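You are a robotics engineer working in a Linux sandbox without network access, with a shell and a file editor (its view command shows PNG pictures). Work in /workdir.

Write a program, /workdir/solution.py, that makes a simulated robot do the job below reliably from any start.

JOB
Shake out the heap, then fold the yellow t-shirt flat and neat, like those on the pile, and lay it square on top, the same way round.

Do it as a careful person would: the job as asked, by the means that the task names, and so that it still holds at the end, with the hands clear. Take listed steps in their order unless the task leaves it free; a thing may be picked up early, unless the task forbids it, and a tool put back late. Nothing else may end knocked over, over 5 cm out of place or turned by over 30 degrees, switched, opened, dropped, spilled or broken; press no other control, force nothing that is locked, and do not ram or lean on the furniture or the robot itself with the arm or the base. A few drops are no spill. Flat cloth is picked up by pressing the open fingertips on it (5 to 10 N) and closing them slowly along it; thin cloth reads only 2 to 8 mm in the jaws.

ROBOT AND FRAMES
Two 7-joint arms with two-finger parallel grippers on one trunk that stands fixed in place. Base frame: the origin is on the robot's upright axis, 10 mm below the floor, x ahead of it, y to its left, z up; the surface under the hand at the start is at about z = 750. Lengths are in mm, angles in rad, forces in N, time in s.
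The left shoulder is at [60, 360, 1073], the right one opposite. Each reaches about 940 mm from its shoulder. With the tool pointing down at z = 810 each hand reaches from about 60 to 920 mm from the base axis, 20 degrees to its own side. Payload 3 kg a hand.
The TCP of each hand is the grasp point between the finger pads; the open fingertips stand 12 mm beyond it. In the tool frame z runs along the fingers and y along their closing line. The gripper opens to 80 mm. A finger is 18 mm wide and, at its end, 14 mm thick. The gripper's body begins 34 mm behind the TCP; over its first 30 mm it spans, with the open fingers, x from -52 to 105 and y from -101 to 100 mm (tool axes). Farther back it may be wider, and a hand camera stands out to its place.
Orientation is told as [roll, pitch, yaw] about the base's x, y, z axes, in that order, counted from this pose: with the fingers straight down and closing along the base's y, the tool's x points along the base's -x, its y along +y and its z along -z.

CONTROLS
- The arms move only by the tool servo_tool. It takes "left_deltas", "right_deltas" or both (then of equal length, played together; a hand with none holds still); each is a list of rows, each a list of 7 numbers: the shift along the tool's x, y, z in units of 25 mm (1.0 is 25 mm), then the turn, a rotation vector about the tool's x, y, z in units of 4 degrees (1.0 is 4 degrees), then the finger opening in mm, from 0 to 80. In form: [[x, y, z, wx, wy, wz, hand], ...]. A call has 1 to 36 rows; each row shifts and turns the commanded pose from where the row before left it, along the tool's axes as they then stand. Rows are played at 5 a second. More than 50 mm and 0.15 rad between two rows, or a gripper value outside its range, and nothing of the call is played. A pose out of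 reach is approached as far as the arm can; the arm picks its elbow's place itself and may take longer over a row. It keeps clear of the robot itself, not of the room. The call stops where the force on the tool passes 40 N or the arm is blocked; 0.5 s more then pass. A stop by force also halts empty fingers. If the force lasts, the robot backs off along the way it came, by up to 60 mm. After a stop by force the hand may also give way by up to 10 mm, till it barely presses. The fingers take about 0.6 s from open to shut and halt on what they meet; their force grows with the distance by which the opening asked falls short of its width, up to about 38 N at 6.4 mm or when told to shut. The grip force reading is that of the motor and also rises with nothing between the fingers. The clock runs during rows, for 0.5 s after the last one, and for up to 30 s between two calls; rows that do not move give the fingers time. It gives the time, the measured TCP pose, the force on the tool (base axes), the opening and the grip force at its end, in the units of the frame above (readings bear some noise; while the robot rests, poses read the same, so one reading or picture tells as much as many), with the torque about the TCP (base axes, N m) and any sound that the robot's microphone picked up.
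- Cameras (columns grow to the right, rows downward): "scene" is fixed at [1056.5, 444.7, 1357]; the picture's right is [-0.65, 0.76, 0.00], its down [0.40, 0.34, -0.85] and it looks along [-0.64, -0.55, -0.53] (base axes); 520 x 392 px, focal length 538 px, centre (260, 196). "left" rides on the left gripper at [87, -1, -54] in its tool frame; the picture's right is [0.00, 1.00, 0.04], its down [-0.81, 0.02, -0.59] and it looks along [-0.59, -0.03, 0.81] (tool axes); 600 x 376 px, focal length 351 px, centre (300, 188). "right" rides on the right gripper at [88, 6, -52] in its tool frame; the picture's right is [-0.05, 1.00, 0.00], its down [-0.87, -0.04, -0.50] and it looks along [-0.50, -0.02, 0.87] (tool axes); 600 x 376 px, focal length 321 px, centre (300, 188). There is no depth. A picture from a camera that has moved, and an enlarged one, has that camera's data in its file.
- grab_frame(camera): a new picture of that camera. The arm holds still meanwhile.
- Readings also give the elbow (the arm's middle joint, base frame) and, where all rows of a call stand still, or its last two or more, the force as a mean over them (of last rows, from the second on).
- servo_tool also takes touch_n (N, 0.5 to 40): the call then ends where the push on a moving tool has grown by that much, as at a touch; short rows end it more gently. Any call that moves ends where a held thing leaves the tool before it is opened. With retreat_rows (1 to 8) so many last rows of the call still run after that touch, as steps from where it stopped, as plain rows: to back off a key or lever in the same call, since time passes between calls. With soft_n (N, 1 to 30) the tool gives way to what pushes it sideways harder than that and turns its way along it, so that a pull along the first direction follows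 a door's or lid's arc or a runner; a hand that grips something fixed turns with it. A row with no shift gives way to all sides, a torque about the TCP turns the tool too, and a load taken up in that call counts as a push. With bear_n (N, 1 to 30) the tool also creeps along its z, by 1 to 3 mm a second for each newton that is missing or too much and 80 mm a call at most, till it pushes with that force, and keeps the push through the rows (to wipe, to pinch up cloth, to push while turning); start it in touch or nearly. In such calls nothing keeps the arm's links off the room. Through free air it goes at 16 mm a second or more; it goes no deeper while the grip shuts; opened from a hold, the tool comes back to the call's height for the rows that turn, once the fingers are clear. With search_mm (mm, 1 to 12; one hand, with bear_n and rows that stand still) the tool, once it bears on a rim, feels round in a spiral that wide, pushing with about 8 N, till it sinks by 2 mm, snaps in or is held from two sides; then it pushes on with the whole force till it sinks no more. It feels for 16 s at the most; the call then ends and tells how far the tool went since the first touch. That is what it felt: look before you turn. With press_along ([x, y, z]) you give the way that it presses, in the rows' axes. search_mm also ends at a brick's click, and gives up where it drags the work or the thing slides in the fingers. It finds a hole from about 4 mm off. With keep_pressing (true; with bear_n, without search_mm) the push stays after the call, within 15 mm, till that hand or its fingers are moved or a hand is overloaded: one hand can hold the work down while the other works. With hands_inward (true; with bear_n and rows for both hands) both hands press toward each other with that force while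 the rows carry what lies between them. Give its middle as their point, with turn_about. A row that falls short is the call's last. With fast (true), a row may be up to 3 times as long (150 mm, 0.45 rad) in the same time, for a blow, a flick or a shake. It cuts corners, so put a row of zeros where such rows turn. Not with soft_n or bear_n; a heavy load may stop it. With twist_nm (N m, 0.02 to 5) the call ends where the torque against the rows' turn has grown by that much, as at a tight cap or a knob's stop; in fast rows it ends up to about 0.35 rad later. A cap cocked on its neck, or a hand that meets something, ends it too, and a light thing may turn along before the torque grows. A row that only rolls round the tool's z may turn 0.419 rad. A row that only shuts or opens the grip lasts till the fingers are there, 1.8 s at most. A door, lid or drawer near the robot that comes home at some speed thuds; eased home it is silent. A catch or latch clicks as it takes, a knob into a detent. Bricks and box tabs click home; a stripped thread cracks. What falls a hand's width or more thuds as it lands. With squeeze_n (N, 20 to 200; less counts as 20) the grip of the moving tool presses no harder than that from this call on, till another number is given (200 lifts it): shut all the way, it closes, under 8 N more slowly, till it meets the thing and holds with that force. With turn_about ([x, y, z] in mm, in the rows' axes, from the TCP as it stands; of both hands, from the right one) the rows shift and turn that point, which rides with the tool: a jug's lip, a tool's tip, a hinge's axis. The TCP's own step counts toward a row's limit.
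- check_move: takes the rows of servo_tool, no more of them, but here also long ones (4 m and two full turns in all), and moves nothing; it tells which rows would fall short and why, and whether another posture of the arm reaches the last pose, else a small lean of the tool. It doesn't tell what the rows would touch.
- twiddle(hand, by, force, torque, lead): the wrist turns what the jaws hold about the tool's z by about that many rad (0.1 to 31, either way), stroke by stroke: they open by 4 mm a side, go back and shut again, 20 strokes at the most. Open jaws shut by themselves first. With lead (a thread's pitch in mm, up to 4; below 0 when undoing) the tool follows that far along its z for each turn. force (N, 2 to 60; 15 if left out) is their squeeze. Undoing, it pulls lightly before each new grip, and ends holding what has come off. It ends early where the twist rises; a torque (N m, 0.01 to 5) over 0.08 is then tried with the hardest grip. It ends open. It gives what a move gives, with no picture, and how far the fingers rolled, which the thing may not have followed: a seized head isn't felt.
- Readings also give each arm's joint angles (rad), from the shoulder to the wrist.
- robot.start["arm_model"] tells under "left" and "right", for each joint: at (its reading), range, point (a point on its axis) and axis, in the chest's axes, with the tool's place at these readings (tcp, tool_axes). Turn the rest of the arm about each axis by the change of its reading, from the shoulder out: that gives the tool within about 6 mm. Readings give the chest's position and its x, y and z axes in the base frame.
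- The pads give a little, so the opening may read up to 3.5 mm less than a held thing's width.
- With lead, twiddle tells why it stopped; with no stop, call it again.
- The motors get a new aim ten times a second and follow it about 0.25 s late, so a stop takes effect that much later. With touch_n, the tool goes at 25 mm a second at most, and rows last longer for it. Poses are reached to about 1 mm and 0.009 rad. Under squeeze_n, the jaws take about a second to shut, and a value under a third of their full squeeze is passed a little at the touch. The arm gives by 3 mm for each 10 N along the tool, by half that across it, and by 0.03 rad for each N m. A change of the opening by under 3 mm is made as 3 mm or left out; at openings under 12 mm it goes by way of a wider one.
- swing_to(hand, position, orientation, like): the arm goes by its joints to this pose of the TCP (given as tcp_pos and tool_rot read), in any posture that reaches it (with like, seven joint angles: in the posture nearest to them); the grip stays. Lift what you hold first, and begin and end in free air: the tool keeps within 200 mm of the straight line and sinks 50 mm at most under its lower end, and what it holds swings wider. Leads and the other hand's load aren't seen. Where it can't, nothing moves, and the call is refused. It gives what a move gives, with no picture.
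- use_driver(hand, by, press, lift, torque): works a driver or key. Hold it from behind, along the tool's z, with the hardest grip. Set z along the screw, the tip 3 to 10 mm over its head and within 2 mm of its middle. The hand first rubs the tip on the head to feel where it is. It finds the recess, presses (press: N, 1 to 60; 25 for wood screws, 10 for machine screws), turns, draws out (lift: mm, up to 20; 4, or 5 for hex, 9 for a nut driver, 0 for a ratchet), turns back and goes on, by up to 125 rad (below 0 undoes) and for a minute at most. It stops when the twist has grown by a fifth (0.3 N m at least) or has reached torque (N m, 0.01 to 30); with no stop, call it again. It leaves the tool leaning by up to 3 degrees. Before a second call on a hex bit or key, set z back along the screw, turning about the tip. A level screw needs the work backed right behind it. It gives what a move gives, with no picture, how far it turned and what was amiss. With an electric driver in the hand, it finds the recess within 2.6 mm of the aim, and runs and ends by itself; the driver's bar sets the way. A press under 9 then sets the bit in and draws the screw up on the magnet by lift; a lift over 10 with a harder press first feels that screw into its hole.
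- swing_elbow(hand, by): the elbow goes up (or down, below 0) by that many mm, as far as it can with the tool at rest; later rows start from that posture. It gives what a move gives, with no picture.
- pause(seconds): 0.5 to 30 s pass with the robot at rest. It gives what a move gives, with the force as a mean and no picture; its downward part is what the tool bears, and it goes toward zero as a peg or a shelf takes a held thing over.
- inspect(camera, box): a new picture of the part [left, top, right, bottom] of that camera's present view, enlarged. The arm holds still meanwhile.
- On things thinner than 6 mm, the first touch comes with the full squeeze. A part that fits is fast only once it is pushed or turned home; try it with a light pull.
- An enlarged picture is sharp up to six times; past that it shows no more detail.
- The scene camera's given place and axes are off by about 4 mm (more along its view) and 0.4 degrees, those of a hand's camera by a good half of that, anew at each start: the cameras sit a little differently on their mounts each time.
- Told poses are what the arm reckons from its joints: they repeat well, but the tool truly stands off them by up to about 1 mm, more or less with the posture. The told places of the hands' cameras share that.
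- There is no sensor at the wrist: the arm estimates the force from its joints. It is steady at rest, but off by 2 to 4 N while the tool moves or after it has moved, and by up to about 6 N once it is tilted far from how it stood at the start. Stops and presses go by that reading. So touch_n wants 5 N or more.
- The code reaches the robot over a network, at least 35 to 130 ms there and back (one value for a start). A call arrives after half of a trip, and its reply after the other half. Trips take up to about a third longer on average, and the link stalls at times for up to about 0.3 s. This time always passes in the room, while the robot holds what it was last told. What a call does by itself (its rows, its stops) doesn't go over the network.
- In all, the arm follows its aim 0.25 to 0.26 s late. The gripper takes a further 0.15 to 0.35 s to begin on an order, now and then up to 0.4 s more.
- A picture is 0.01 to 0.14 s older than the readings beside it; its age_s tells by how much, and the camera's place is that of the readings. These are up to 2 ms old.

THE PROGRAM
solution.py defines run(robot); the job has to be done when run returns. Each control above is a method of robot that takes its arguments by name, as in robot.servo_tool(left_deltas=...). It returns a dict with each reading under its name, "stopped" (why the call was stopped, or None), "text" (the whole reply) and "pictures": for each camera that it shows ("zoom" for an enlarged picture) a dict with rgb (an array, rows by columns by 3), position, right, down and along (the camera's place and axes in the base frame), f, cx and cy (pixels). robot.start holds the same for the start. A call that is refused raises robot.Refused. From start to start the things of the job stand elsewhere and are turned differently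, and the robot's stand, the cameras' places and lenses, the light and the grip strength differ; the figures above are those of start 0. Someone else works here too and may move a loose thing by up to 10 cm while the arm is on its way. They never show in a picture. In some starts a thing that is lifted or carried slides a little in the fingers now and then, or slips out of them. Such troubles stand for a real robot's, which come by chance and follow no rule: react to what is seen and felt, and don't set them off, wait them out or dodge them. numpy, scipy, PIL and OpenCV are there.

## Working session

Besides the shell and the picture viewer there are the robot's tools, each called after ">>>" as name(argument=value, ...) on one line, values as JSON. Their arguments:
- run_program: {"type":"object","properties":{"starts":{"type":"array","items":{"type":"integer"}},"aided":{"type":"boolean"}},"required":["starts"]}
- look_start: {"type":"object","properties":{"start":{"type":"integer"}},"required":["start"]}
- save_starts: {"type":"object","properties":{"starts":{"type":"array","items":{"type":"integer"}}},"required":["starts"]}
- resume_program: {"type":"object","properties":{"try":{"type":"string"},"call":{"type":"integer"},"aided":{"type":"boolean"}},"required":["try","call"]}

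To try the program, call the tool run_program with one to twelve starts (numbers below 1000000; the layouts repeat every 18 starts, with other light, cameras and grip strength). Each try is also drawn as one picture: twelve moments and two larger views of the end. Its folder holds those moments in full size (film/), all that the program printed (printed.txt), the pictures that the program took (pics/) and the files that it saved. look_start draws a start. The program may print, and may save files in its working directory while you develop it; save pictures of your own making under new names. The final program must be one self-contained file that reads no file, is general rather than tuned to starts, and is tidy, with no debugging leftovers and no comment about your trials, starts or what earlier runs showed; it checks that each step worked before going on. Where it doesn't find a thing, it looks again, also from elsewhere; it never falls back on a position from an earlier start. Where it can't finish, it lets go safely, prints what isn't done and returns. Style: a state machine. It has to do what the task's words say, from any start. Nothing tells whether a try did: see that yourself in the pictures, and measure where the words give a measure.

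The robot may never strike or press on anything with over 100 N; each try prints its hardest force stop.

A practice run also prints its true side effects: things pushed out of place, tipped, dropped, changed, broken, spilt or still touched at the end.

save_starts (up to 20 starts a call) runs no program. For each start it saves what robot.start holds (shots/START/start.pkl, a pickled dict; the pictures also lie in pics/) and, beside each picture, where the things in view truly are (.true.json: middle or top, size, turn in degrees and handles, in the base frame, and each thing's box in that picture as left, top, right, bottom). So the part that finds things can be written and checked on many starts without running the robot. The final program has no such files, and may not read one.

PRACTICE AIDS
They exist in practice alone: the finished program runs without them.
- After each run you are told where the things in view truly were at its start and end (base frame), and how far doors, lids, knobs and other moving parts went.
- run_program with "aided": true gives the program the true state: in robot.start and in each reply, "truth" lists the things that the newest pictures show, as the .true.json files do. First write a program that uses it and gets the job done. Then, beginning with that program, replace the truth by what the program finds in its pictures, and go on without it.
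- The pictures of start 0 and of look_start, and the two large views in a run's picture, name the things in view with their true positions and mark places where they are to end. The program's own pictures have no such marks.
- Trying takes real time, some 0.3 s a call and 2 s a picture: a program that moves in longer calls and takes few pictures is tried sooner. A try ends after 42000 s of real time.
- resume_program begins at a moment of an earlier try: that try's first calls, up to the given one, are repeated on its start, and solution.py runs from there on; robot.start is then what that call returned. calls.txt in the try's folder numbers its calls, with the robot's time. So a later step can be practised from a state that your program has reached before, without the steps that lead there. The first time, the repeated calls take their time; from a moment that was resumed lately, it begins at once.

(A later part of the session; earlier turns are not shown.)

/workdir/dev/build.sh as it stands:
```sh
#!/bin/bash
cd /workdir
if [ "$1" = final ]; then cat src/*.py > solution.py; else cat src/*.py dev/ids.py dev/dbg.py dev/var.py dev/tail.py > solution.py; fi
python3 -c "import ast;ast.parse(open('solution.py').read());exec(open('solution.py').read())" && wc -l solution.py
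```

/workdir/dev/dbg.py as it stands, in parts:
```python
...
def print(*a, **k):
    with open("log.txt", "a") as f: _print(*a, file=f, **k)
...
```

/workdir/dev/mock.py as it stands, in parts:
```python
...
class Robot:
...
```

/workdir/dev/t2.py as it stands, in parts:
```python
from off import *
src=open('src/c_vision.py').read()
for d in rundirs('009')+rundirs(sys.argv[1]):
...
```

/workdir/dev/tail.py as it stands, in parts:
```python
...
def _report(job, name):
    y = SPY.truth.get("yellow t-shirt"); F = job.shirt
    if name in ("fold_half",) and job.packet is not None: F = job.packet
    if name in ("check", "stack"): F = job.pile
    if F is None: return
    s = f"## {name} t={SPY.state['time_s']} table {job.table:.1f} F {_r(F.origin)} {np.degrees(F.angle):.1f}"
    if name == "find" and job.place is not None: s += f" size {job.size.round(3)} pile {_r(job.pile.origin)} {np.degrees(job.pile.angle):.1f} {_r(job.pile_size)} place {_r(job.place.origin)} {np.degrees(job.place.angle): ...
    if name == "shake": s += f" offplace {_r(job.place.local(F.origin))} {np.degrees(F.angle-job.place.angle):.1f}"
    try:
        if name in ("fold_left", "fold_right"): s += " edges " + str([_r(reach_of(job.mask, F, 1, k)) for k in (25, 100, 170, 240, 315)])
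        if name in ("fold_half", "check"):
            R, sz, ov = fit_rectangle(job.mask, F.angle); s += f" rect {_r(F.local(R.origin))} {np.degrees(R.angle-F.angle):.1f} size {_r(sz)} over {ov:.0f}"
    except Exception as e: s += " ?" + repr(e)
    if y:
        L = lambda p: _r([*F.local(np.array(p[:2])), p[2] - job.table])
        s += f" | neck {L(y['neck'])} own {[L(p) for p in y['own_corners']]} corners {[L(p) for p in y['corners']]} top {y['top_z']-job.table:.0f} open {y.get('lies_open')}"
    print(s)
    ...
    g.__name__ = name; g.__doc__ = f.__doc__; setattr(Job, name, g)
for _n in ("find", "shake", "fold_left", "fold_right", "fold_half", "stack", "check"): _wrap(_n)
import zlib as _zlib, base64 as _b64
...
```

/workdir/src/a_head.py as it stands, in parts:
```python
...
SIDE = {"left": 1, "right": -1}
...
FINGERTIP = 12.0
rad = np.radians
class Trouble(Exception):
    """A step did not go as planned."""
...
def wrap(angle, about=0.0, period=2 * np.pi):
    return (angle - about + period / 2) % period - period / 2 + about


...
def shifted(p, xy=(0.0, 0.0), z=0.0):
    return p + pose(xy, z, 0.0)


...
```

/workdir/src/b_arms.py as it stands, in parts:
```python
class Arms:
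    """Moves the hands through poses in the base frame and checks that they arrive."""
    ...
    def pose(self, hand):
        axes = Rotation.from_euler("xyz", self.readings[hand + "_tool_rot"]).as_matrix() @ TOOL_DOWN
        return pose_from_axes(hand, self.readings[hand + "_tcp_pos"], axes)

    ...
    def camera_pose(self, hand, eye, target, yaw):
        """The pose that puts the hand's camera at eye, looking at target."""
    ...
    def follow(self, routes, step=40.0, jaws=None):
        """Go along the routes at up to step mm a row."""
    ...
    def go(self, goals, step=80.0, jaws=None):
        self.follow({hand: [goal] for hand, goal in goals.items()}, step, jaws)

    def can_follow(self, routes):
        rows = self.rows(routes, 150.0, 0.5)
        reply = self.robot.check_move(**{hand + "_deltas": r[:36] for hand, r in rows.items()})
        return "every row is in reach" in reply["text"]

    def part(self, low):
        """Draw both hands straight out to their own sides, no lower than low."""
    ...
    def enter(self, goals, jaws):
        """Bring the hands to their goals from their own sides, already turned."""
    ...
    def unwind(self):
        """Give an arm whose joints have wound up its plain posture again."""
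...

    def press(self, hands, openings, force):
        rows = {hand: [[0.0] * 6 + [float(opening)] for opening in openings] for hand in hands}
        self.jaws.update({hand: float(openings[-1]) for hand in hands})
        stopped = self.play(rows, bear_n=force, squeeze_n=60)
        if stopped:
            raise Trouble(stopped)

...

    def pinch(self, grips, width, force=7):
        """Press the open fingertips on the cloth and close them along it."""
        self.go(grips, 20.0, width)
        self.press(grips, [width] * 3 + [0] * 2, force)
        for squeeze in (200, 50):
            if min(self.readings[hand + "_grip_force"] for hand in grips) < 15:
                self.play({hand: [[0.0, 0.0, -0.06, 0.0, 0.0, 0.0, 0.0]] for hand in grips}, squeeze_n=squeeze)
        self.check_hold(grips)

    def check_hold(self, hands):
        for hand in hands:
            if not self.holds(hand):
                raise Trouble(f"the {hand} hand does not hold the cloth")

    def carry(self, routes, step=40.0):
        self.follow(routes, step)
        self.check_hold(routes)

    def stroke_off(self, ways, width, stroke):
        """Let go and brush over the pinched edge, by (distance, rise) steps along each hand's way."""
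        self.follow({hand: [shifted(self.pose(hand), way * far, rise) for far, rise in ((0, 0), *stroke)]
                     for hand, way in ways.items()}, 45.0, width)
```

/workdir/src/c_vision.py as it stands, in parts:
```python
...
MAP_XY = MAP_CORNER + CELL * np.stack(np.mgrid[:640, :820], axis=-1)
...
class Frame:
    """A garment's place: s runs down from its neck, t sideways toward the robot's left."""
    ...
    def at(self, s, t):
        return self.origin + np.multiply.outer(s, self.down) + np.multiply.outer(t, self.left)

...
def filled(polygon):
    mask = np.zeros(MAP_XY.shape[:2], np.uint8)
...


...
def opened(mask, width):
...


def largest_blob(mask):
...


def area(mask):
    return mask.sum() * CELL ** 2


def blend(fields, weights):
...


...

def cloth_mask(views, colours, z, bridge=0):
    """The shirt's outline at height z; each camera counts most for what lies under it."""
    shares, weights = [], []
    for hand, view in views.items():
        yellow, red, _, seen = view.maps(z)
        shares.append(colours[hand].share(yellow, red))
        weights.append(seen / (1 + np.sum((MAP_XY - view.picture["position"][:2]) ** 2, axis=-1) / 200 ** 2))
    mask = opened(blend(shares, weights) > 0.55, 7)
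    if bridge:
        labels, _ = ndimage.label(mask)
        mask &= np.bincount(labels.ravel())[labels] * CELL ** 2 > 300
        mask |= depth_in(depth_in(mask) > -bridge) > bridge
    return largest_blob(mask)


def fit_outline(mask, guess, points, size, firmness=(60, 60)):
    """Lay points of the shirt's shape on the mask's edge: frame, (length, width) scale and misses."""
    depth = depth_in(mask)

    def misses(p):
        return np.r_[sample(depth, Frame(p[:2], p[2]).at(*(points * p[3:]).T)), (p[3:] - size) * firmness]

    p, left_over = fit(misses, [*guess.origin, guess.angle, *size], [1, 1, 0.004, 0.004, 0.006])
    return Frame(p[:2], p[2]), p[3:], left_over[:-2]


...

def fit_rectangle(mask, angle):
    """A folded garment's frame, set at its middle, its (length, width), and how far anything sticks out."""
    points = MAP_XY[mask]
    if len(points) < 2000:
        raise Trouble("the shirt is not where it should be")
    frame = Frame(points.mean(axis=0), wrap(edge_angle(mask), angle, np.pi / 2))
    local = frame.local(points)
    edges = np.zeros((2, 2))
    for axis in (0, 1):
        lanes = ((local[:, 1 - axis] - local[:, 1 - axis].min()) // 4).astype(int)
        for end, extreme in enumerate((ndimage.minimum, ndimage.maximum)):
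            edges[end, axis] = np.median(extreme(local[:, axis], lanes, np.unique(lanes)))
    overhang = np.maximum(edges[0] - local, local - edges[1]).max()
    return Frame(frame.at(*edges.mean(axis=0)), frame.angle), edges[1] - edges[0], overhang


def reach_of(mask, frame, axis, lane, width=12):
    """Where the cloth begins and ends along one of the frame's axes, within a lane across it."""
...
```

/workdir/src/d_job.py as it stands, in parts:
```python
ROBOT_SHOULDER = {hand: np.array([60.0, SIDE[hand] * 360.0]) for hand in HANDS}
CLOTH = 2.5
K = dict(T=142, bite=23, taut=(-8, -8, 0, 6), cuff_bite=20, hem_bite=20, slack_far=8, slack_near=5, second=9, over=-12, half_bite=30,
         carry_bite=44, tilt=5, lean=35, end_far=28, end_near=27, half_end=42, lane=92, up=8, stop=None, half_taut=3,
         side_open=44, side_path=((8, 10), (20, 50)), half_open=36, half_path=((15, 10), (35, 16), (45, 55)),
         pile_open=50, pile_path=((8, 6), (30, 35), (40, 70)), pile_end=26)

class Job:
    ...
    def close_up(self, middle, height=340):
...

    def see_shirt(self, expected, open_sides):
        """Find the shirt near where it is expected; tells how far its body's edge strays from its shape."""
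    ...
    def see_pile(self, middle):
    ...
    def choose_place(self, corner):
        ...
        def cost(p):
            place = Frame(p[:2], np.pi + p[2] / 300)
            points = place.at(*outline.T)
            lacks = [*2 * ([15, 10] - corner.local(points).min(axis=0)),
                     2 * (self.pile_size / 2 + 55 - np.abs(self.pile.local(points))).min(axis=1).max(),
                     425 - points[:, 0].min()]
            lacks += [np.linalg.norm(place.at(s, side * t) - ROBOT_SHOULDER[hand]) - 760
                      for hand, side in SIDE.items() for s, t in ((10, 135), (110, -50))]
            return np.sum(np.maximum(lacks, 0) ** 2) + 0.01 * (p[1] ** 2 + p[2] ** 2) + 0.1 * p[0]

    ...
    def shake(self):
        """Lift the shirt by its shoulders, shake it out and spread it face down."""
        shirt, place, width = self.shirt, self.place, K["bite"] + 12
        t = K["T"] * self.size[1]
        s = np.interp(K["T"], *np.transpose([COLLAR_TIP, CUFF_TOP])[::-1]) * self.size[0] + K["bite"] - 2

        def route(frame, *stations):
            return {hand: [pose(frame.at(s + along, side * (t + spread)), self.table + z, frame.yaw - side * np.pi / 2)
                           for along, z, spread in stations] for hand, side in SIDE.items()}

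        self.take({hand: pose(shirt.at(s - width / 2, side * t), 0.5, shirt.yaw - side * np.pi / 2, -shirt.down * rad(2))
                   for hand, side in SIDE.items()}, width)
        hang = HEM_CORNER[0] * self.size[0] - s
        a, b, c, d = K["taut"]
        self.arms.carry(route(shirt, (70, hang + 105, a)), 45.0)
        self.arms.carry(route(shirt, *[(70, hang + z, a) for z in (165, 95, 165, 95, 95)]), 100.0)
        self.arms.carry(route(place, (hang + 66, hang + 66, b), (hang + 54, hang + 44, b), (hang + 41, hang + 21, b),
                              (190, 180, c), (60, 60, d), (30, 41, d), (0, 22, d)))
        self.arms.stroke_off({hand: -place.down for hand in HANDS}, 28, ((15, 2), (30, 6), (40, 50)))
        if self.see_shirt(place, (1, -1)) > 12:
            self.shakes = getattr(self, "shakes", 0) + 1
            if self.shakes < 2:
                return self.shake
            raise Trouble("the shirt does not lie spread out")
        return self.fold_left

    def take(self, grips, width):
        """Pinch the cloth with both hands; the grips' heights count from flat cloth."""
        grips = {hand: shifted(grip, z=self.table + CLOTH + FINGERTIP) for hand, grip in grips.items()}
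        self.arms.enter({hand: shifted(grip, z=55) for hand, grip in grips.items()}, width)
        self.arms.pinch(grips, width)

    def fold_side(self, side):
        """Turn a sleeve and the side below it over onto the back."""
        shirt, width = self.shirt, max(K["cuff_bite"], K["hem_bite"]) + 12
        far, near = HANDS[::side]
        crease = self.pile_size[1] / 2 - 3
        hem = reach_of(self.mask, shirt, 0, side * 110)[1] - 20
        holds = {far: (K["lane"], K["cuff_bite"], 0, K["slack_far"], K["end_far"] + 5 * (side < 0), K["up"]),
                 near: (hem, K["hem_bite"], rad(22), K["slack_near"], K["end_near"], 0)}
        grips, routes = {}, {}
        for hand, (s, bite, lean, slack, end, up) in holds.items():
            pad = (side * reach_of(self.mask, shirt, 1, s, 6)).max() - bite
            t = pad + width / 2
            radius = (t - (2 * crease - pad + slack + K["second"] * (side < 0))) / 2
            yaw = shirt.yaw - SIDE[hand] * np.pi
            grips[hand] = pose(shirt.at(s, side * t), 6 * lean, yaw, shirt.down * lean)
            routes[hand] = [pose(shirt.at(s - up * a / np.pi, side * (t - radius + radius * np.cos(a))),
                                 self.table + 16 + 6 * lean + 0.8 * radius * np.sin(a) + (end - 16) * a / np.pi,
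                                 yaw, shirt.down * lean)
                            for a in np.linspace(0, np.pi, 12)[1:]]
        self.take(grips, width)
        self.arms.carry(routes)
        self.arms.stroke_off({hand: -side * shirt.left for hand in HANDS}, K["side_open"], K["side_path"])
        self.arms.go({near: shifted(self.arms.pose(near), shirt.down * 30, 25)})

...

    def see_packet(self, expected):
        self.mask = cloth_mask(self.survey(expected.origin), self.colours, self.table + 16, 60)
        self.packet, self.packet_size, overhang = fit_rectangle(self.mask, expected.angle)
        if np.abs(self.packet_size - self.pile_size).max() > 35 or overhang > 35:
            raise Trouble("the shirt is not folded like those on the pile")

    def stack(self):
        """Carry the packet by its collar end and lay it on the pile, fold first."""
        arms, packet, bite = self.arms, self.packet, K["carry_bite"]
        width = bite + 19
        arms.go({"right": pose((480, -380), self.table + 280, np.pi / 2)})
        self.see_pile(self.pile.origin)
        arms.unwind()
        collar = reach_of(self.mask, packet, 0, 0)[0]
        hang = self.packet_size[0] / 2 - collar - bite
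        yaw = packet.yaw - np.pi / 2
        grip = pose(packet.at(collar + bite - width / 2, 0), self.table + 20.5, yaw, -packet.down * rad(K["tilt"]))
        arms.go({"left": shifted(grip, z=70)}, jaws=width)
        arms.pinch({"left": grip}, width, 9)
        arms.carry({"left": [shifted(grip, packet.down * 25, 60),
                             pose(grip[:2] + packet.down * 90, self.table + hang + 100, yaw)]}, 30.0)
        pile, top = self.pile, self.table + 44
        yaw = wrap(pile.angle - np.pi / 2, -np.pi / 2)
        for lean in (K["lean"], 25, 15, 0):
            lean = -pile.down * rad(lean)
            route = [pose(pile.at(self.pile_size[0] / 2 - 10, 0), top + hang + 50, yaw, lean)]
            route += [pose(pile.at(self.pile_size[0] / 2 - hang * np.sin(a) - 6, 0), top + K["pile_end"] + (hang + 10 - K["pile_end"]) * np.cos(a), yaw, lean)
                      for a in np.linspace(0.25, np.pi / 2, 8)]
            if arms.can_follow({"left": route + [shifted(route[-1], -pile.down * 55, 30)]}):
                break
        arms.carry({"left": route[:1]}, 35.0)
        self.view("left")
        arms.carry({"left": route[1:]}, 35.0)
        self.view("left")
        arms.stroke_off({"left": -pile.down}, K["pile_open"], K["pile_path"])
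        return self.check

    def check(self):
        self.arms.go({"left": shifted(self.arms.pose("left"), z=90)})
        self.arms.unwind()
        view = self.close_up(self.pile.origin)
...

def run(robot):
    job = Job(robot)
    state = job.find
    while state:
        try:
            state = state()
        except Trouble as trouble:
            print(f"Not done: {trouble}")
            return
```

View /workdir/pics/sheet.png

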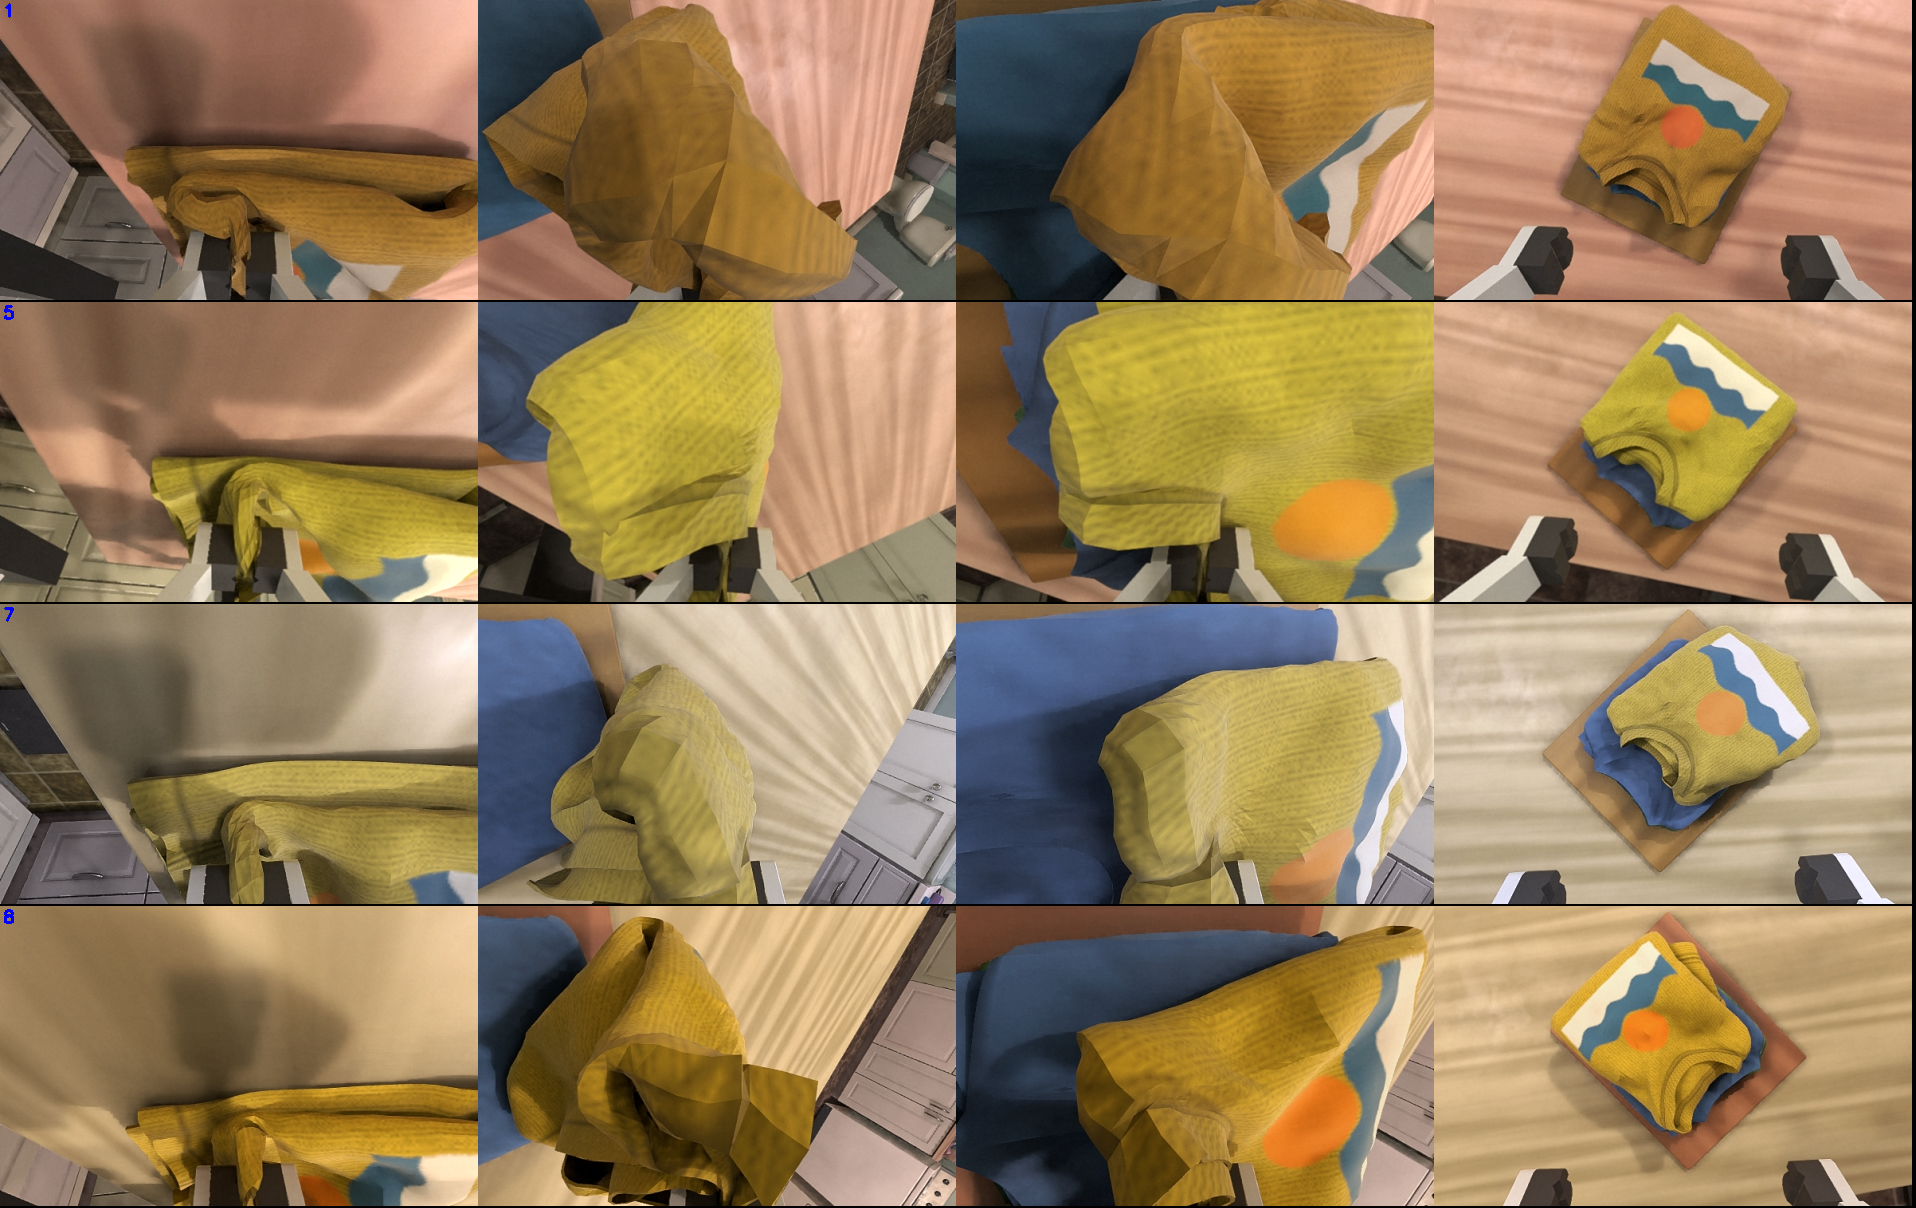

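```bash
cd /workdir && python3 - <<'E'
import re
p='src/b_arms.py';s=open(p).read()
s=s.replace('''    def press(self, hands, openings, force):''','''    def press(self, hands, openings, force, squeeze=60):''').replace("bear_n=force, squeeze_n=60","bear_n=force, squeeze_n=squeeze")
a=s.index("    def pinch(");b=s.index("    def check_hold")
s=s[:a]+'''    def pinch(self, grips, width, force=7, steps=0):
        """Press the open fingertips on the cloth and close them along it."""
        self.go(grips, 20.0, width)
        if steps:
            self.press(grips, [width] * 2 + list(np.linspace(width, 0, steps + 1)) + [0], force, 200)
        else:
            self.press(grips, [width] * 3 + [0] * 2, force)
        self.check_hold(grips)

'''+s[b:]
open(p,'w').write(s)
p='src/c_vision.py';s=open(p).read()
s=s.replace("def cloth_mask(views, colours, z, bridge=0):","def cloth_mask(views, colours, z, thinnest=7):")
a=s.index("    mask = opened(blend(shares");b=s.index("def fit_outline")
s=s[:a]+"    return largest_blob(opened(blend(shares, weights) > 0.55, thinnest))\n\n\n"+s[b:]
s=s.replace('''def area(mask):''','''def hull(mask):
    return filled(cv2.convexHull(MAP_XY[mask].astype(np.float32))[:, 0]) if mask.any() else mask


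def area(mask):''').replace("\n\n\n\ndef fit_rect","\n\n\ndef fit_rect")
open(p,'w').write(s)
p='src/d_job.py';s=open(p).read()
s=s.replace("taut=(-8, -8, 0, 6)","taut=(-8, 6, 6, 6)").replace("over=-12","over=0").replace("lean=35, end_far","lean=15, end_far").replace("pile_end=26)","pile_end=26, steps=4, sweep=2, sweep_z=4, by=1, fold_bite=30, inset={1: 16, -1: 25})")
s=s.replace('''            lacks = [*2 * ([15, 10] - corner''','''            lacks = [*2 * ([8, 10] - corner''').replace('''            lacks += [np.linalg.norm(place.at(s, side * t) - ROBOT_SHOULDER[hand]) - 760
                      for hand, side in SIDE.items() for s, t in ((10, 135), (110, -50))]''','''            lacks += [np.linalg.norm(place.at(s, side * t) - ROBOT_SHOULDER[hand]) - 760
                      for hand, side in SIDE.items() for s, t in ((-10, 150), (110, -50))]''')
a=s.index("        if self.see_shirt(place, (1, -1)) > 12:");b=s.index("    def take(")
s=s[:a]+'''        return self.smooth if self.see_shirt(place, (1, -1)) > 12 else self.fold_left

    def smooth(self):
        """Brush a collar that has flopped onto the back out again."""
        shirt = self.shirt
        top, hem = np.mean([reach_of(self.mask, shirt, 0, t) for t in (-60, 60)], axis=0)
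        shirt = Frame(shirt.at(hem - 335 * self.size[0], 0), shirt.angle)
        z = self.table + CLOTH + FINGERTIP + K["sweep_z"]
        stations = ((135, 50), (130, 0), (20, 0), (0, 10), (0, 60))
        if K["sweep"] == 2:
            routes = {hand: [pose(shirt.at(s, side * 75), z + 2 + up, shirt.yaw - side * np.pi / 2,
                                  side * shirt.left * rad(17) + shirt.down * rad(8))
                             for s, up in stations] for hand, side in SIDE.items()}
        else:
            self.arms.go({"right": pose((480, -380), self.table + 280, np.pi / 2)})
            routes = {"left": [pose(shirt.at(s, 0), z + 2 + up, shirt.yaw - np.pi, shirt.down * rad(20)) for s, up in stations]}
        self.arms.enter({hand: route[0] for hand, route in routes.items()}, 0 if K["sweep"] == 2 else 80)
        self.arms.follow(routes, 20.0)
        if self.see_shirt(shirt, (1, -1)) > 14:
            self.shakes = getattr(self, "shakes", 0) + 1
            if self.shakes < 2:
                return self.smooth
            raise Trouble("the shirt does not lie spread out")
        return self.fold_left

'''+s[b:]
s=s.replace("def take(self, grips, width):","def take(self, grips, width, steps=0):").replace("        self.arms.pinch(grips, width)\n","        self.arms.pinch(grips, width, steps=steps)\n")
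s=s.replace('''        self.take(grips, width)
        self.arms.carry(routes)
        self.view("left")''','''        self.take(grips, width, K["steps"])
        self.arms.carry(routes)
        self.view("left")''')
a=s.index("    def see_packet(");b=s.index("def run(robot)")
s=s[:a]+'''    def see_packet(self, expected):
        self.arms.part(self.table + 170)
        self.arms.go({"right": pose((480, -380), self.table + 280, np.pi / 2)})
        self.mask = cloth_mask({"left": self.close_up(expected.origin)}, self.colours, self.table + 16, 5)
        self.packet, self.packet_size, overhang = fit_rectangle(hull(self.mask), expected.angle)
        if np.abs(self.packet_size - self.pile_size).max() > 35 or overhang > 35:
            raise Trouble("the shirt is not folded like those on the pile")

    def stack(self):
        """Carry the packet by one end and lay it on the pile, the other end first."""
        arms, packet, by = self.arms, self.packet, K["by"]
        bite = K["fold_bite"] if by > 0 else K["carry_bite"]
        width = bite + 19
        self.see_pile(self.pile.origin)
        arms.unwind()
        edge = self.packet_size[0] / 2 if by > 0 else reach_of(self.mask, packet, 0, 0)[0]
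        hang = self.packet_size[0] - K["inset"][by]
        yaw = packet.yaw - np.pi / 2
        out = by * packet.down
        grip = pose(packet.at(edge - by * (bite - width / 2), 0), self.table + 20.5, yaw, out * rad(K["tilt"]))
        arms.go({"left": shifted(grip, z=70)}, jaws=width)
        arms.pinch({"left": grip}, width, 9, K["steps"])
        arms.carry({"left": [shifted(grip, -out * 25, 60),
                             pose(grip[:2] - out * 90, self.table + hang + 90, yaw)]}, 30.0)
        pile, top = self.pile, self.table + 44
        yaw = wrap(pile.angle - np.pi / 2, -np.pi / 2)
        out, last = by * pile.down, self.pile_size[0] / 2 - K["inset"][by]
        for lean in (K["lean"], 0, -10):
            lean = out * rad(lean)
            first = -self.pile_size[0] / 2 - (20 if by > 0 else 0)
            route = [pose(pile.origin + out * first, top + hang + 45, yaw, lean)]
            route += [pose(pile.origin + out * (first + (last - first) * np.sin(a)), top + K["pile_end"] + (hang + 5 - K["pile_end"]) * np.cos(a), yaw, lean)
                      for a in np.linspace(0.15, np.pi / 2, 8)]
            if arms.can_follow({"left": route + [shifted(route[-1], out * 40, 60)]}):
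                break
        arms.carry({"left": route[:1]}, 35.0)
        self.peek()
        arms.carry({"left": route[1:]}, 35.0)
        self.view("left")
        arms.stroke_off({"left": out}, K["pile_open"], K["pile_path"])
        return self.check

    def peek(self):
        self.arms.go({"right": self.arms.camera_pose("right", np.r_[self.pile.origin + [-40, -400], self.table + 260], np.r_[self.pile.origin, self.table + 80], np.pi / 2 + np.pi)})
        self.view("right")

    def check(self):
        self.arms.go({"left": shifted(self.arms.pose("left"), z=90)})
        self.view("right")
        self.arms.go({"right": pose((480, -380), self.table + 280, np.pi / 2)})
        self.arms.unwind()
        view = self.close_up(self.pile.origin)
        self.mask = hull(cloth_mask({"left": view}, self.colours, self.table + 58, 5))
        self.packet, self.packet_size, overhang = fit_rectangle(self.mask, self.pile.angle)
        return None


'''+s[b:]
open(p,'w').write(s)
p='dev/tail.py';s=open(p).read()
s=s.replace('("find", "shake", "fold_left"','("find", "shake", "smooth", "fold_left"').replace("fit_rectangle(job.mask, F.angle)","fit_rectangle(hull(job.mask), F.angle)").replace('if name == "shake":','if name in ("shake", "smooth"):')
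open(p,'w').write(s)
E
cat > dev/var.py <<'E'
VARIANTS={"all":dict(),
3:dict(), 4:dict(sweep=1), 101:dict(sweep_z=7), 137:dict(sweep=1,by=-1), 8:dict(bite=20), 1:dict(bite=21), 5:dict(), 119:dict(by=-1,carry_bite=46),
2:dict(), 6:dict(fold_bite=40), 7:dict(fold_bite=24), 15:dict(by=-1,carry_bite=46)}
E
dev/build.sh && python3 dev/mock2.py 0 && grep -E "peek|check" /tmp/mk/log.txt | cut -c1-200; python3 - <<'E'
import sys;sys.path.insert(0,'/workdir/dev')
import os;os.chdir('/workdir')
from off import *
import mock
a=Arms(mock.Robot(0))
print(a.camera_pose("right",np.r_[620,-30,1000],np.r_[660,370,820],np.pi*1.5), a.camera_pose("right",np.r_[620,-30,1000],np.r_[660,370,820],np.pi*.5))
E
```

```text
874 solution.py
## variant {} None
## find t=16.2 table 750.0 F [443, 44] 345.1 size [1.006 1.011] pile [626, 383] 283.3 [169, 158] place [770, 0] 180.0 
## see [1.001 1.004] [0.3 0.3 0.6 0.9]
## shake t=33.7 table 750.0 F [770, 0] 180.0 offplace [0, 0] -0.0 
## see [1.001 1.006] [0.1 0.3 0.6 0.9]
## fold_left t=45.7 table 750.0 F [770, 0] 180.0 edges [[-123, 60], [-207, 76], [-134, 76], [-134, 76], [-134, 76]] 
## fold_right t=57.7 table 750.0 F [770, 0] 180.0 edges [[-60, 60], [-77, 76], [-77, 76], [-76, 77], [-76, 77]] 
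## fold_half t=71.7 table 750.0 F [506, 0] 360.0 rect [0, 0] 0.0 size [168, 153] over 0 
## stack t=91.0 table 750.0 F [626, 383] 283.3 
## check t=96.1 table 750.0 F [626, 383] 283.3 rect [0, 0] 0.3 size [171, 158] over 1 
wall 1
[63] stack/can_follow check_move t=None r0 NOTE every row is in reach
[65] stack/peek  t=87.4 r0 | r [593, 44, 928] Fz0 o36.0 g0 q0.2,0.2,0.1,1.8,-0.0,1.2,0.2 NOTE 
[66] stack/peek/view grab_frame t=None r0 
[70] check  t=91.9 r0 | l [651, 278, 980] Fz0 o50.0 g0 q0.1,0.0,0.1,2.3,0.0,0.9,0.2 NOTE 
[71] check/view grab_frame t=None r0 
[72] check  t=95.0 r0 | r [480, -380, 1030] Fz0 o36.0 g0 q0.2,0.2,0.1,1.8,-0.0,1.2,0.2 NOTE 
[73] check/close_up  t=96.1 r0 | l [584, 381, 997] Fz0 o80.0 g0 q0.1,0.0,0.1,2.3,0.0,0.9,0.2 NOTE 
[74] check/close_up/view grab_frame t=None r0 
## check t=96.1 table 750.0 F [626, 383] 283.3 rect [0, 0] 0.3 size [171, 158] over 1 | neck [289, -253, 2] own [[571, -16, 2], [334, 112, 4], [140, -90, 3], [507, -289, 3]] corners [[571, -16, 2], [3
[627.06  30.27 918.31   4.72  -0.13  -1.66] [ 629.06   70.95 1009.14    1.55   -0.09   -0.63]
```

```bash
cd /workdir && sed -i 's/\[-40, -400\], self.table + 260\], np.r_\[self.pile.origin, self.table + 80\], np.pi \/ 2 + np.pi)})/[-40, -440], self.table + 230], np.r_[self.pile.origin, self.table + 110], np.pi \/ 2)}, jaws=80)/' src/d_job.py && grep -n "440" src/d_job.py | cut -c1-220 && dev/build.sh
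```

```text
262:        self.arms.go({"right": self.arms.camera_pose("right", np.r_[self.pile.origin + [-40, -440], self.table + 230], np.r_[self.pile.origin, self.table + 110], np.pi / 2)}, jaws=80)
874 solution.py
```

>>> run_program(starts=[3,4,101,137,8,1,5,119,2,6,7,15], aided=true)

```text
start 3: the program ran to its end; ended at 85 s after 49 calls; force stops 0; side effects: child tee is still touched; picture: runs/014_start3/film.png
truly, at the start (base frame, mm): yellow t-shirt middle [556.0, 27.0, 734.0], its own corners (two of the hem, then the upper outer ends) [[769.0, -51.0, 734.0], [692.0, 207.0, 736.0], [413.0, 203.0, 735.0], [531.0, -198.0, 735.0]], the middle of its top edge [402.0, -19.0, 733.0], 100% lying open; linen board middle [503.0, 395.0, 736.0], turned 119.0 degrees
truly, at the end (base frame, mm): yellow t-shirt middle [613.0, 16.0, 738.0], its own corners (two of the hem, then the upper outer ends) [[442.0, -22.0, 744.0], [444.0, 43.0, 749.0], [688.0, 11.0, 738.0], [691.0, 33.0, 764.0]], the middle of its top edge [751.0, 24.0, 735.0], 53% lying open; folded green t-shirt middle [504.0, 394.0, 749.0]; linen board middle [503.0, 395.0, 736.0], turned 119.0 degrees; folded blue t-shirt middle [505.0, 402.0, 768.0]
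TROUBLE fold_half stopped in row 6 (left hand): the held thing left the tool; the commanded pose is now the measured o
wall 420

start 4: the program ran to its end; ended at 146 s after 81 calls; force stops 0; side effects: none; picture: runs/014_start4/film.png
truly, at the start (base frame, mm): yellow t-shirt middle [632.0, 6.0, 739.0], its own corners (two of the hem, then the upper outer ends) [[850.0, -57.0, 739.0], [756.0, 196.0, 741.0], [477.0, 172.0, 740.0], [622.0, -220.0, 740.0]], the middle of its top edge [481.0, -49.0, 738.0], 100% lying open; folded blue t-shirt middle [488.0, 354.0, 773.0]; folded green t-shirt middle [485.0, 346.0, 754.0]; linen board middle [485.0, 347.0, 741.0], turned 108.0 degrees
truly, at the end (base frame, mm): yellow t-shirt middle [504.0, 359.0, 797.0], its own corners (two of the hem, then the upper outer ends) [[469.0, 345.0, 784.0], [465.0, 389.0, 795.0], [458.0, 326.0, 800.0], [469.0, 338.0, 791.0]], the middle of its top edge [410.0, 331.0, 785.0], 28% lying open; folded blue t-shirt middle [488.0, 354.0, 772.0]; folded green t-shirt middle [485.0, 346.0, 754.0]; linen board middle [485.0, 347.0, 741.0], turned 108.0 degrees
wall 884

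start 101: the program ran to its end; ended at 136 s after 80 calls; force stops 0; side effects: none; picture: runs/014_start101/film.png
truly, at the start (base frame, mm): yellow t-shirt middle [512.0, -13.0, 745.0], its own corners (two of the hem, then the upper outer ends) [[683.0, -161.0, 745.0], [704.0, 107.0, 748.0], [441.0, 202.0, 746.0], [408.0, -214.0, 746.0]], the middle of its top edge [352.0, 0.0, 745.0], 100% lying open; folded blue t-shirt middle [501.0, 416.0, 780.0]; folded green t-shirt middle [494.0, 411.0, 761.0]; linen board middle [495.0, 412.0, 747.0], turned 80.0 degrees
truly, at the end (base frame, mm): yellow t-shirt middle [491.0, 411.0, 806.0], its own corners (two of the hem, then the upper outer ends) [[421.0, 397.0, 791.0], [440.0, 466.0, 801.0], [468.0, 405.0, 822.0], [415.0, 344.0, 789.0]], the middle of its top edge [426.0, 437.0, 809.0], 26% lying open; folded blue t-shirt middle [501.0, 416.0, 779.0]; folded green t-shirt middle [494.0, 411.0, 760.0]; linen board middle [495.0, 412.0, 747.0], turned 80.0 degrees
wall 866

start 137: the program ran to its end; ended at 135 s after 81 calls; force stops 0; side effects: none; picture: runs/014_start137/film.png
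truly, at the start (base frame, mm): yellow t-shirt middle [512.0, -13.0, 745.0], its own corners (two of the hem, then the upper outer ends) [[683.0, -162.0, 745.0], [704.0, 107.0, 748.0], [441.0, 202.0, 746.0], [408.0, -215.0, 746.0]], the middle of its top edge [352.0, 0.0, 745.0], 100% lying open; folded blue t-shirt middle [501.0, 416.0, 780.0]; folded green t-shirt middle [494.0, 411.0, 761.0]; linen board middle [495.0, 412.0, 747.0], turned 80.0 degrees
truly, at the end (base frame, mm): yellow t-shirt middle [535.0, 385.0, 794.0], its own corners (two of the hem, then the upper outer ends) [[622.0, 286.0, 756.0], [580.0, 286.0, 762.0], [465.0, 377.0, 801.0], [537.0, 352.0, 789.0]], the middle of its top edge [446.0, 435.0, 793.0], 31% lying open; folded blue t-shirt middle [501.0, 416.0, 779.0]; folded green t-shirt middle [494.0, 411.0, 760.0]; linen board middle [495.0, 412.0, 747.0], turned 80.0 degrees
wall 896

start 8: the program ran to its end; ended at 129 s after 74 calls; force stops 0; side effects: none; picture: runs/014_start8/film.png
truly, at the start (base frame, mm): yellow t-shirt middle [662.0, 51.0, 750.0], its own corners (two of the hem, then the upper outer ends) [[864.0, -52.0, 749.0], [820.0, 213.0, 752.0], [543.0, 241.0, 755.0], [611.0, -170.0, 751.0]], the middle of its top edge [504.0, 24.0, 749.0], 100% lying open; folded blue t-shirt middle [582.0, 400.0, 784.0]; folded green t-shirt middle [583.0, 391.0, 765.0]; linen board middle [582.0, 392.0, 751.0], turned 134.0 degrees
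truly, at the end (base frame, mm): yellow t-shirt middle [589.0, 408.0, 809.0], its own corners (two of the hem, then the upper outer ends) [[581.0, 352.0, 800.0], [541.0, 411.0, 802.0], [571.0, 350.0, 802.0], [540.0, 381.0, 795.0]], the middle of its top edge [513.0, 344.0, 796.0], 29% lying open; linen board middle [582.0, 392.0, 751.0], turned 134.0 degrees
wall 902

start 1: the program ran to its end; ended at 91 s after 50 calls; force stops 0; side effects: child tee is still touched; picture: runs/014_start1/film.png
truly, at the start (base frame, mm): yellow t-shirt middle [677.0, 28.0, 736.0], its own corners (two of the hem, then the upper outer ends) [[817.0, -150.0, 736.0], [888.0, 110.0, 738.0], [647.0, 253.0, 737.0], [537.0, -151.0, 737.0]], the middle of its top edge [522.0, 70.0, 735.0], 100% lying open; folded blue t-shirt middle [748.0, 481.0, 770.0]; folded green t-shirt middle [740.0, 477.0, 751.0]; linen board middle [741.0, 478.0, 738.0], turned 64.0 degrees
truly, at the end (base frame, mm): yellow t-shirt middle [645.0, 6.0, 748.0], its own corners (two of the hem, then the upper outer ends) [[472.0, -1.0, 746.0], [485.0, 55.0, 747.0], [725.0, -36.0, 759.0], [732.0, 25.0, 769.0]], the middle of its top edge [761.0, -12.0, 781.0], 48% lying open; linen board middle [741.0, 478.0, 738.0], turned 64.0 degrees; folded blue t-shirt middle [748.0, 481.0, 770.0]
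TROUBLE fold_half stopped in row 3 (left hand): the arm was blocked (arm near the other arm); the commanded pose is no
wall 450

start 5: the program ran to its end; ended at 138 s after 75 calls; force stops 0; side effects: none; picture: runs/014_start5/film.png
truly, at the start (base frame, mm): yellow t-shirt middle [619.0, 15.0, 749.0], its own corners (two of the hem, then the upper outer ends) [[783.0, -142.0, 749.0], [817.0, 125.0, 751.0], [559.0, 234.0, 750.0], [506.0, -181.0, 750.0]], the middle of its top edge [460.0, 36.0, 749.0], 100% lying open; folded blue t-shirt middle [664.0, 372.0, 784.0]; folded green t-shirt middle [656.0, 371.0, 764.0]; linen board middle [656.0, 372.0, 751.0], turned 48.0 degrees
truly, at the end (base frame, mm): yellow t-shirt middle [665.0, 365.0, 810.0], its own corners (two of the hem, then the upper outer ends) [[598.0, 388.0, 805.0], [653.0, 450.0, 801.0], [623.0, 383.0, 815.0], [634.0, 350.0, 802.0]], the middle of its top edge [601.0, 414.0, 800.0], 27% lying open; folded blue t-shirt middle [664.0, 372.0, 783.0]; folded green t-shirt middle [656.0, 371.0, 764.0]; linen board middle [656.0, 372.0, 751.0], turned 48.0 degrees
wall 900

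start 119: the program ran to its end; ended at 147 s after 80 calls; force stops 0; side effects: none; picture: runs/014_start119/film.png
truly, at the start (base frame, mm): yellow t-shirt middle [512.0, -13.0, 745.0], its own corners (two of the hem, then the upper outer ends) [[683.0, -162.0, 745.0], [704.0, 107.0, 748.0], [441.0, 202.0, 746.0], [408.0, -215.0, 746.0]], the middle of its top edge [352.0, 0.0, 745.0], 100% lying open; folded blue t-shirt middle [501.0, 416.0, 780.0]; folded green t-shirt middle [494.0, 411.0, 761.0]; linen board middle [495.0, 412.0, 747.0], turned 80.0 degrees
truly, at the end (base frame, mm): yellow t-shirt middle [498.0, 416.0, 804.0], its own corners (two of the hem, then the upper outer ends) [[429.0, 398.0, 805.0], [445.0, 461.0, 805.0], [465.0, 381.0, 803.0], [474.0, 454.0, 805.0]], the middle of its top edge [427.0, 429.0, 799.0], 27% lying open; folded blue t-shirt middle [502.0, 416.0, 779.0]; folded green t-shirt middle [495.0, 411.0, 760.0]; linen board middle [495.0, 412.0, 747.0], turned 80.0 degrees
wall 959

start 2: the program ran to its end; ended at 138 s after 74 calls; force stops 0; side effects: none; picture: runs/014_start2/film.png
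truly, at the start (base frame, mm): yellow t-shirt middle [678.0, 6.0, 750.0], its own corners (two of the hem, then the upper outer ends) [[892.0, -68.0, 750.0], [811.0, 189.0, 752.0], [531.0, 179.0, 751.0], [657.0, -219.0, 751.0]], the middle of its top edge [524.0, -42.0, 749.0], 100% lying open; folded blue t-shirt middle [619.0, 399.0, 784.0]; folded green t-shirt middle [619.0, 390.0, 765.0]; linen board middle [619.0, 391.0, 752.0], turned 132.0 degrees
truly, at the end (base frame, mm): yellow t-shirt middle [623.0, 413.0, 811.0], its own corners (two of the hem, then the upper outer ends) [[586.0, 330.0, 811.0], [539.0, 405.0, 803.0], [608.0, 371.0, 816.0], [673.0, 407.0, 803.0]], the middle of its top edge [545.0, 371.0, 804.0], 28% lying open; folded blue t-shirt middle [619.0, 399.0, 784.0]; folded green t-shirt middle [619.0, 390.0, 765.0]; linen board middle [619.0, 391.0, 752.0], turned 132.0 degrees
wall 923

start 6: the program ran to its end; ended at 142 s after 74 calls; force stops 0; side effects: none; picture: runs/014_start6/film.png
truly, at the start (base frame, mm): yellow t-shirt middle [688.0, 3.0, 752.0], its own corners (two of the hem, then the upper outer ends) [[861.0, -142.0, 752.0], [877.0, 126.0, 755.0], [612.0, 217.0, 753.0], [588.0, -201.0, 753.0]], the middle of its top edge [527.0, 12.0, 752.0], 100% lying open; folded blue t-shirt middle [646.0, 403.0, 787.0]; folded green t-shirt middle [638.0, 400.0, 767.0]; linen board middle [639.0, 401.0, 754.0], turned 58.0 degrees
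truly, at the end (base frame, mm): yellow t-shirt middle [662.0, 390.0, 813.0], its own corners (two of the hem, then the upper outer ends) [[571.0, 401.0, 812.0], [626.0, 442.0, 811.0], [612.0, 371.0, 817.0], [653.0, 428.0, 811.0]], the middle of its top edge [590.0, 436.0, 807.0], 26% lying open; folded blue t-shirt middle [646.0, 403.0, 786.0]; folded green t-shirt middle [638.0, 400.0, 767.0]; linen board middle [639.0, 401.0, 754.0], turned 58.0 degrees
wall 952

start 7: the program ran to its end; ended at 133 s after 74 calls; force stops 0; side effects: none; picture: runs/014_start7/film.png
truly, at the start (base frame, mm): yellow t-shirt middle [651.0, 13.0, 746.0], its own corners (two of the hem, then the upper outer ends) [[833.0, -122.0, 745.0], [833.0, 147.0, 748.0], [563.0, 222.0, 746.0], [563.0, -196.0, 746.0]], the middle of its top edge [490.0, 13.0, 745.0], 100% lying open; folded blue t-shirt middle [673.0, 436.0, 780.0]; folded green t-shirt middle [665.0, 436.0, 761.0]; linen board middle [666.0, 436.0, 747.0], turned 44.0 degrees
truly, at the end (base frame, mm): yellow t-shirt middle [656.0, 442.0, 801.0], its own corners (two of the hem, then the upper outer ends) [[635.0, 434.0, 790.0], [658.0, 483.0, 791.0], [626.0, 534.0, 780.0], [545.0, 411.0, 750.0]], the middle of its top edge [604.0, 523.0, 809.0], 35% lying open; folded blue t-shirt middle [673.0, 436.0, 779.0]; linen board middle [666.0, 436.0, 747.0], turned 44.0 degrees
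wall 876

start 15: the program ran to its end; ended at 132 s after 74 calls; force stops 0; side effects: none; picture: runs/014_start15/film.png
truly, at the start (base frame, mm): yellow t-shirt middle [531.0, 8.0, 741.0], its own corners (two of the hem, then the upper outer ends) [[691.0, -152.0, 741.0], [731.0, 114.0, 743.0], [475.0, 227.0, 742.0], [414.0, -186.0, 742.0]], the middle of its top edge [372.0, 31.0, 740.0], 100% lying open; folded blue t-shirt middle [630.0, 333.0, 775.0]; folded green t-shirt middle [624.0, 326.0, 756.0]; linen board middle [625.0, 327.0, 743.0], turned 87.0 degrees
truly, at the end (base frame, mm): yellow t-shirt middle [653.0, 292.0, 790.0], its own corners (two of the hem, then the upper outer ends) [[701.0, 180.0, 753.0], [639.0, 198.0, 753.0], [576.0, 311.0, 794.0], [663.0, 284.0, 793.0]], the middle of its top edge [546.0, 337.0, 787.0], 34% lying open; folded blue t-shirt middle [630.0, 333.0, 775.0]; folded green t-shirt middle [624.0, 326.0, 756.0]; linen board middle [625.0, 327.0, 743.0], turned 87.0 degrees
wall 861
```

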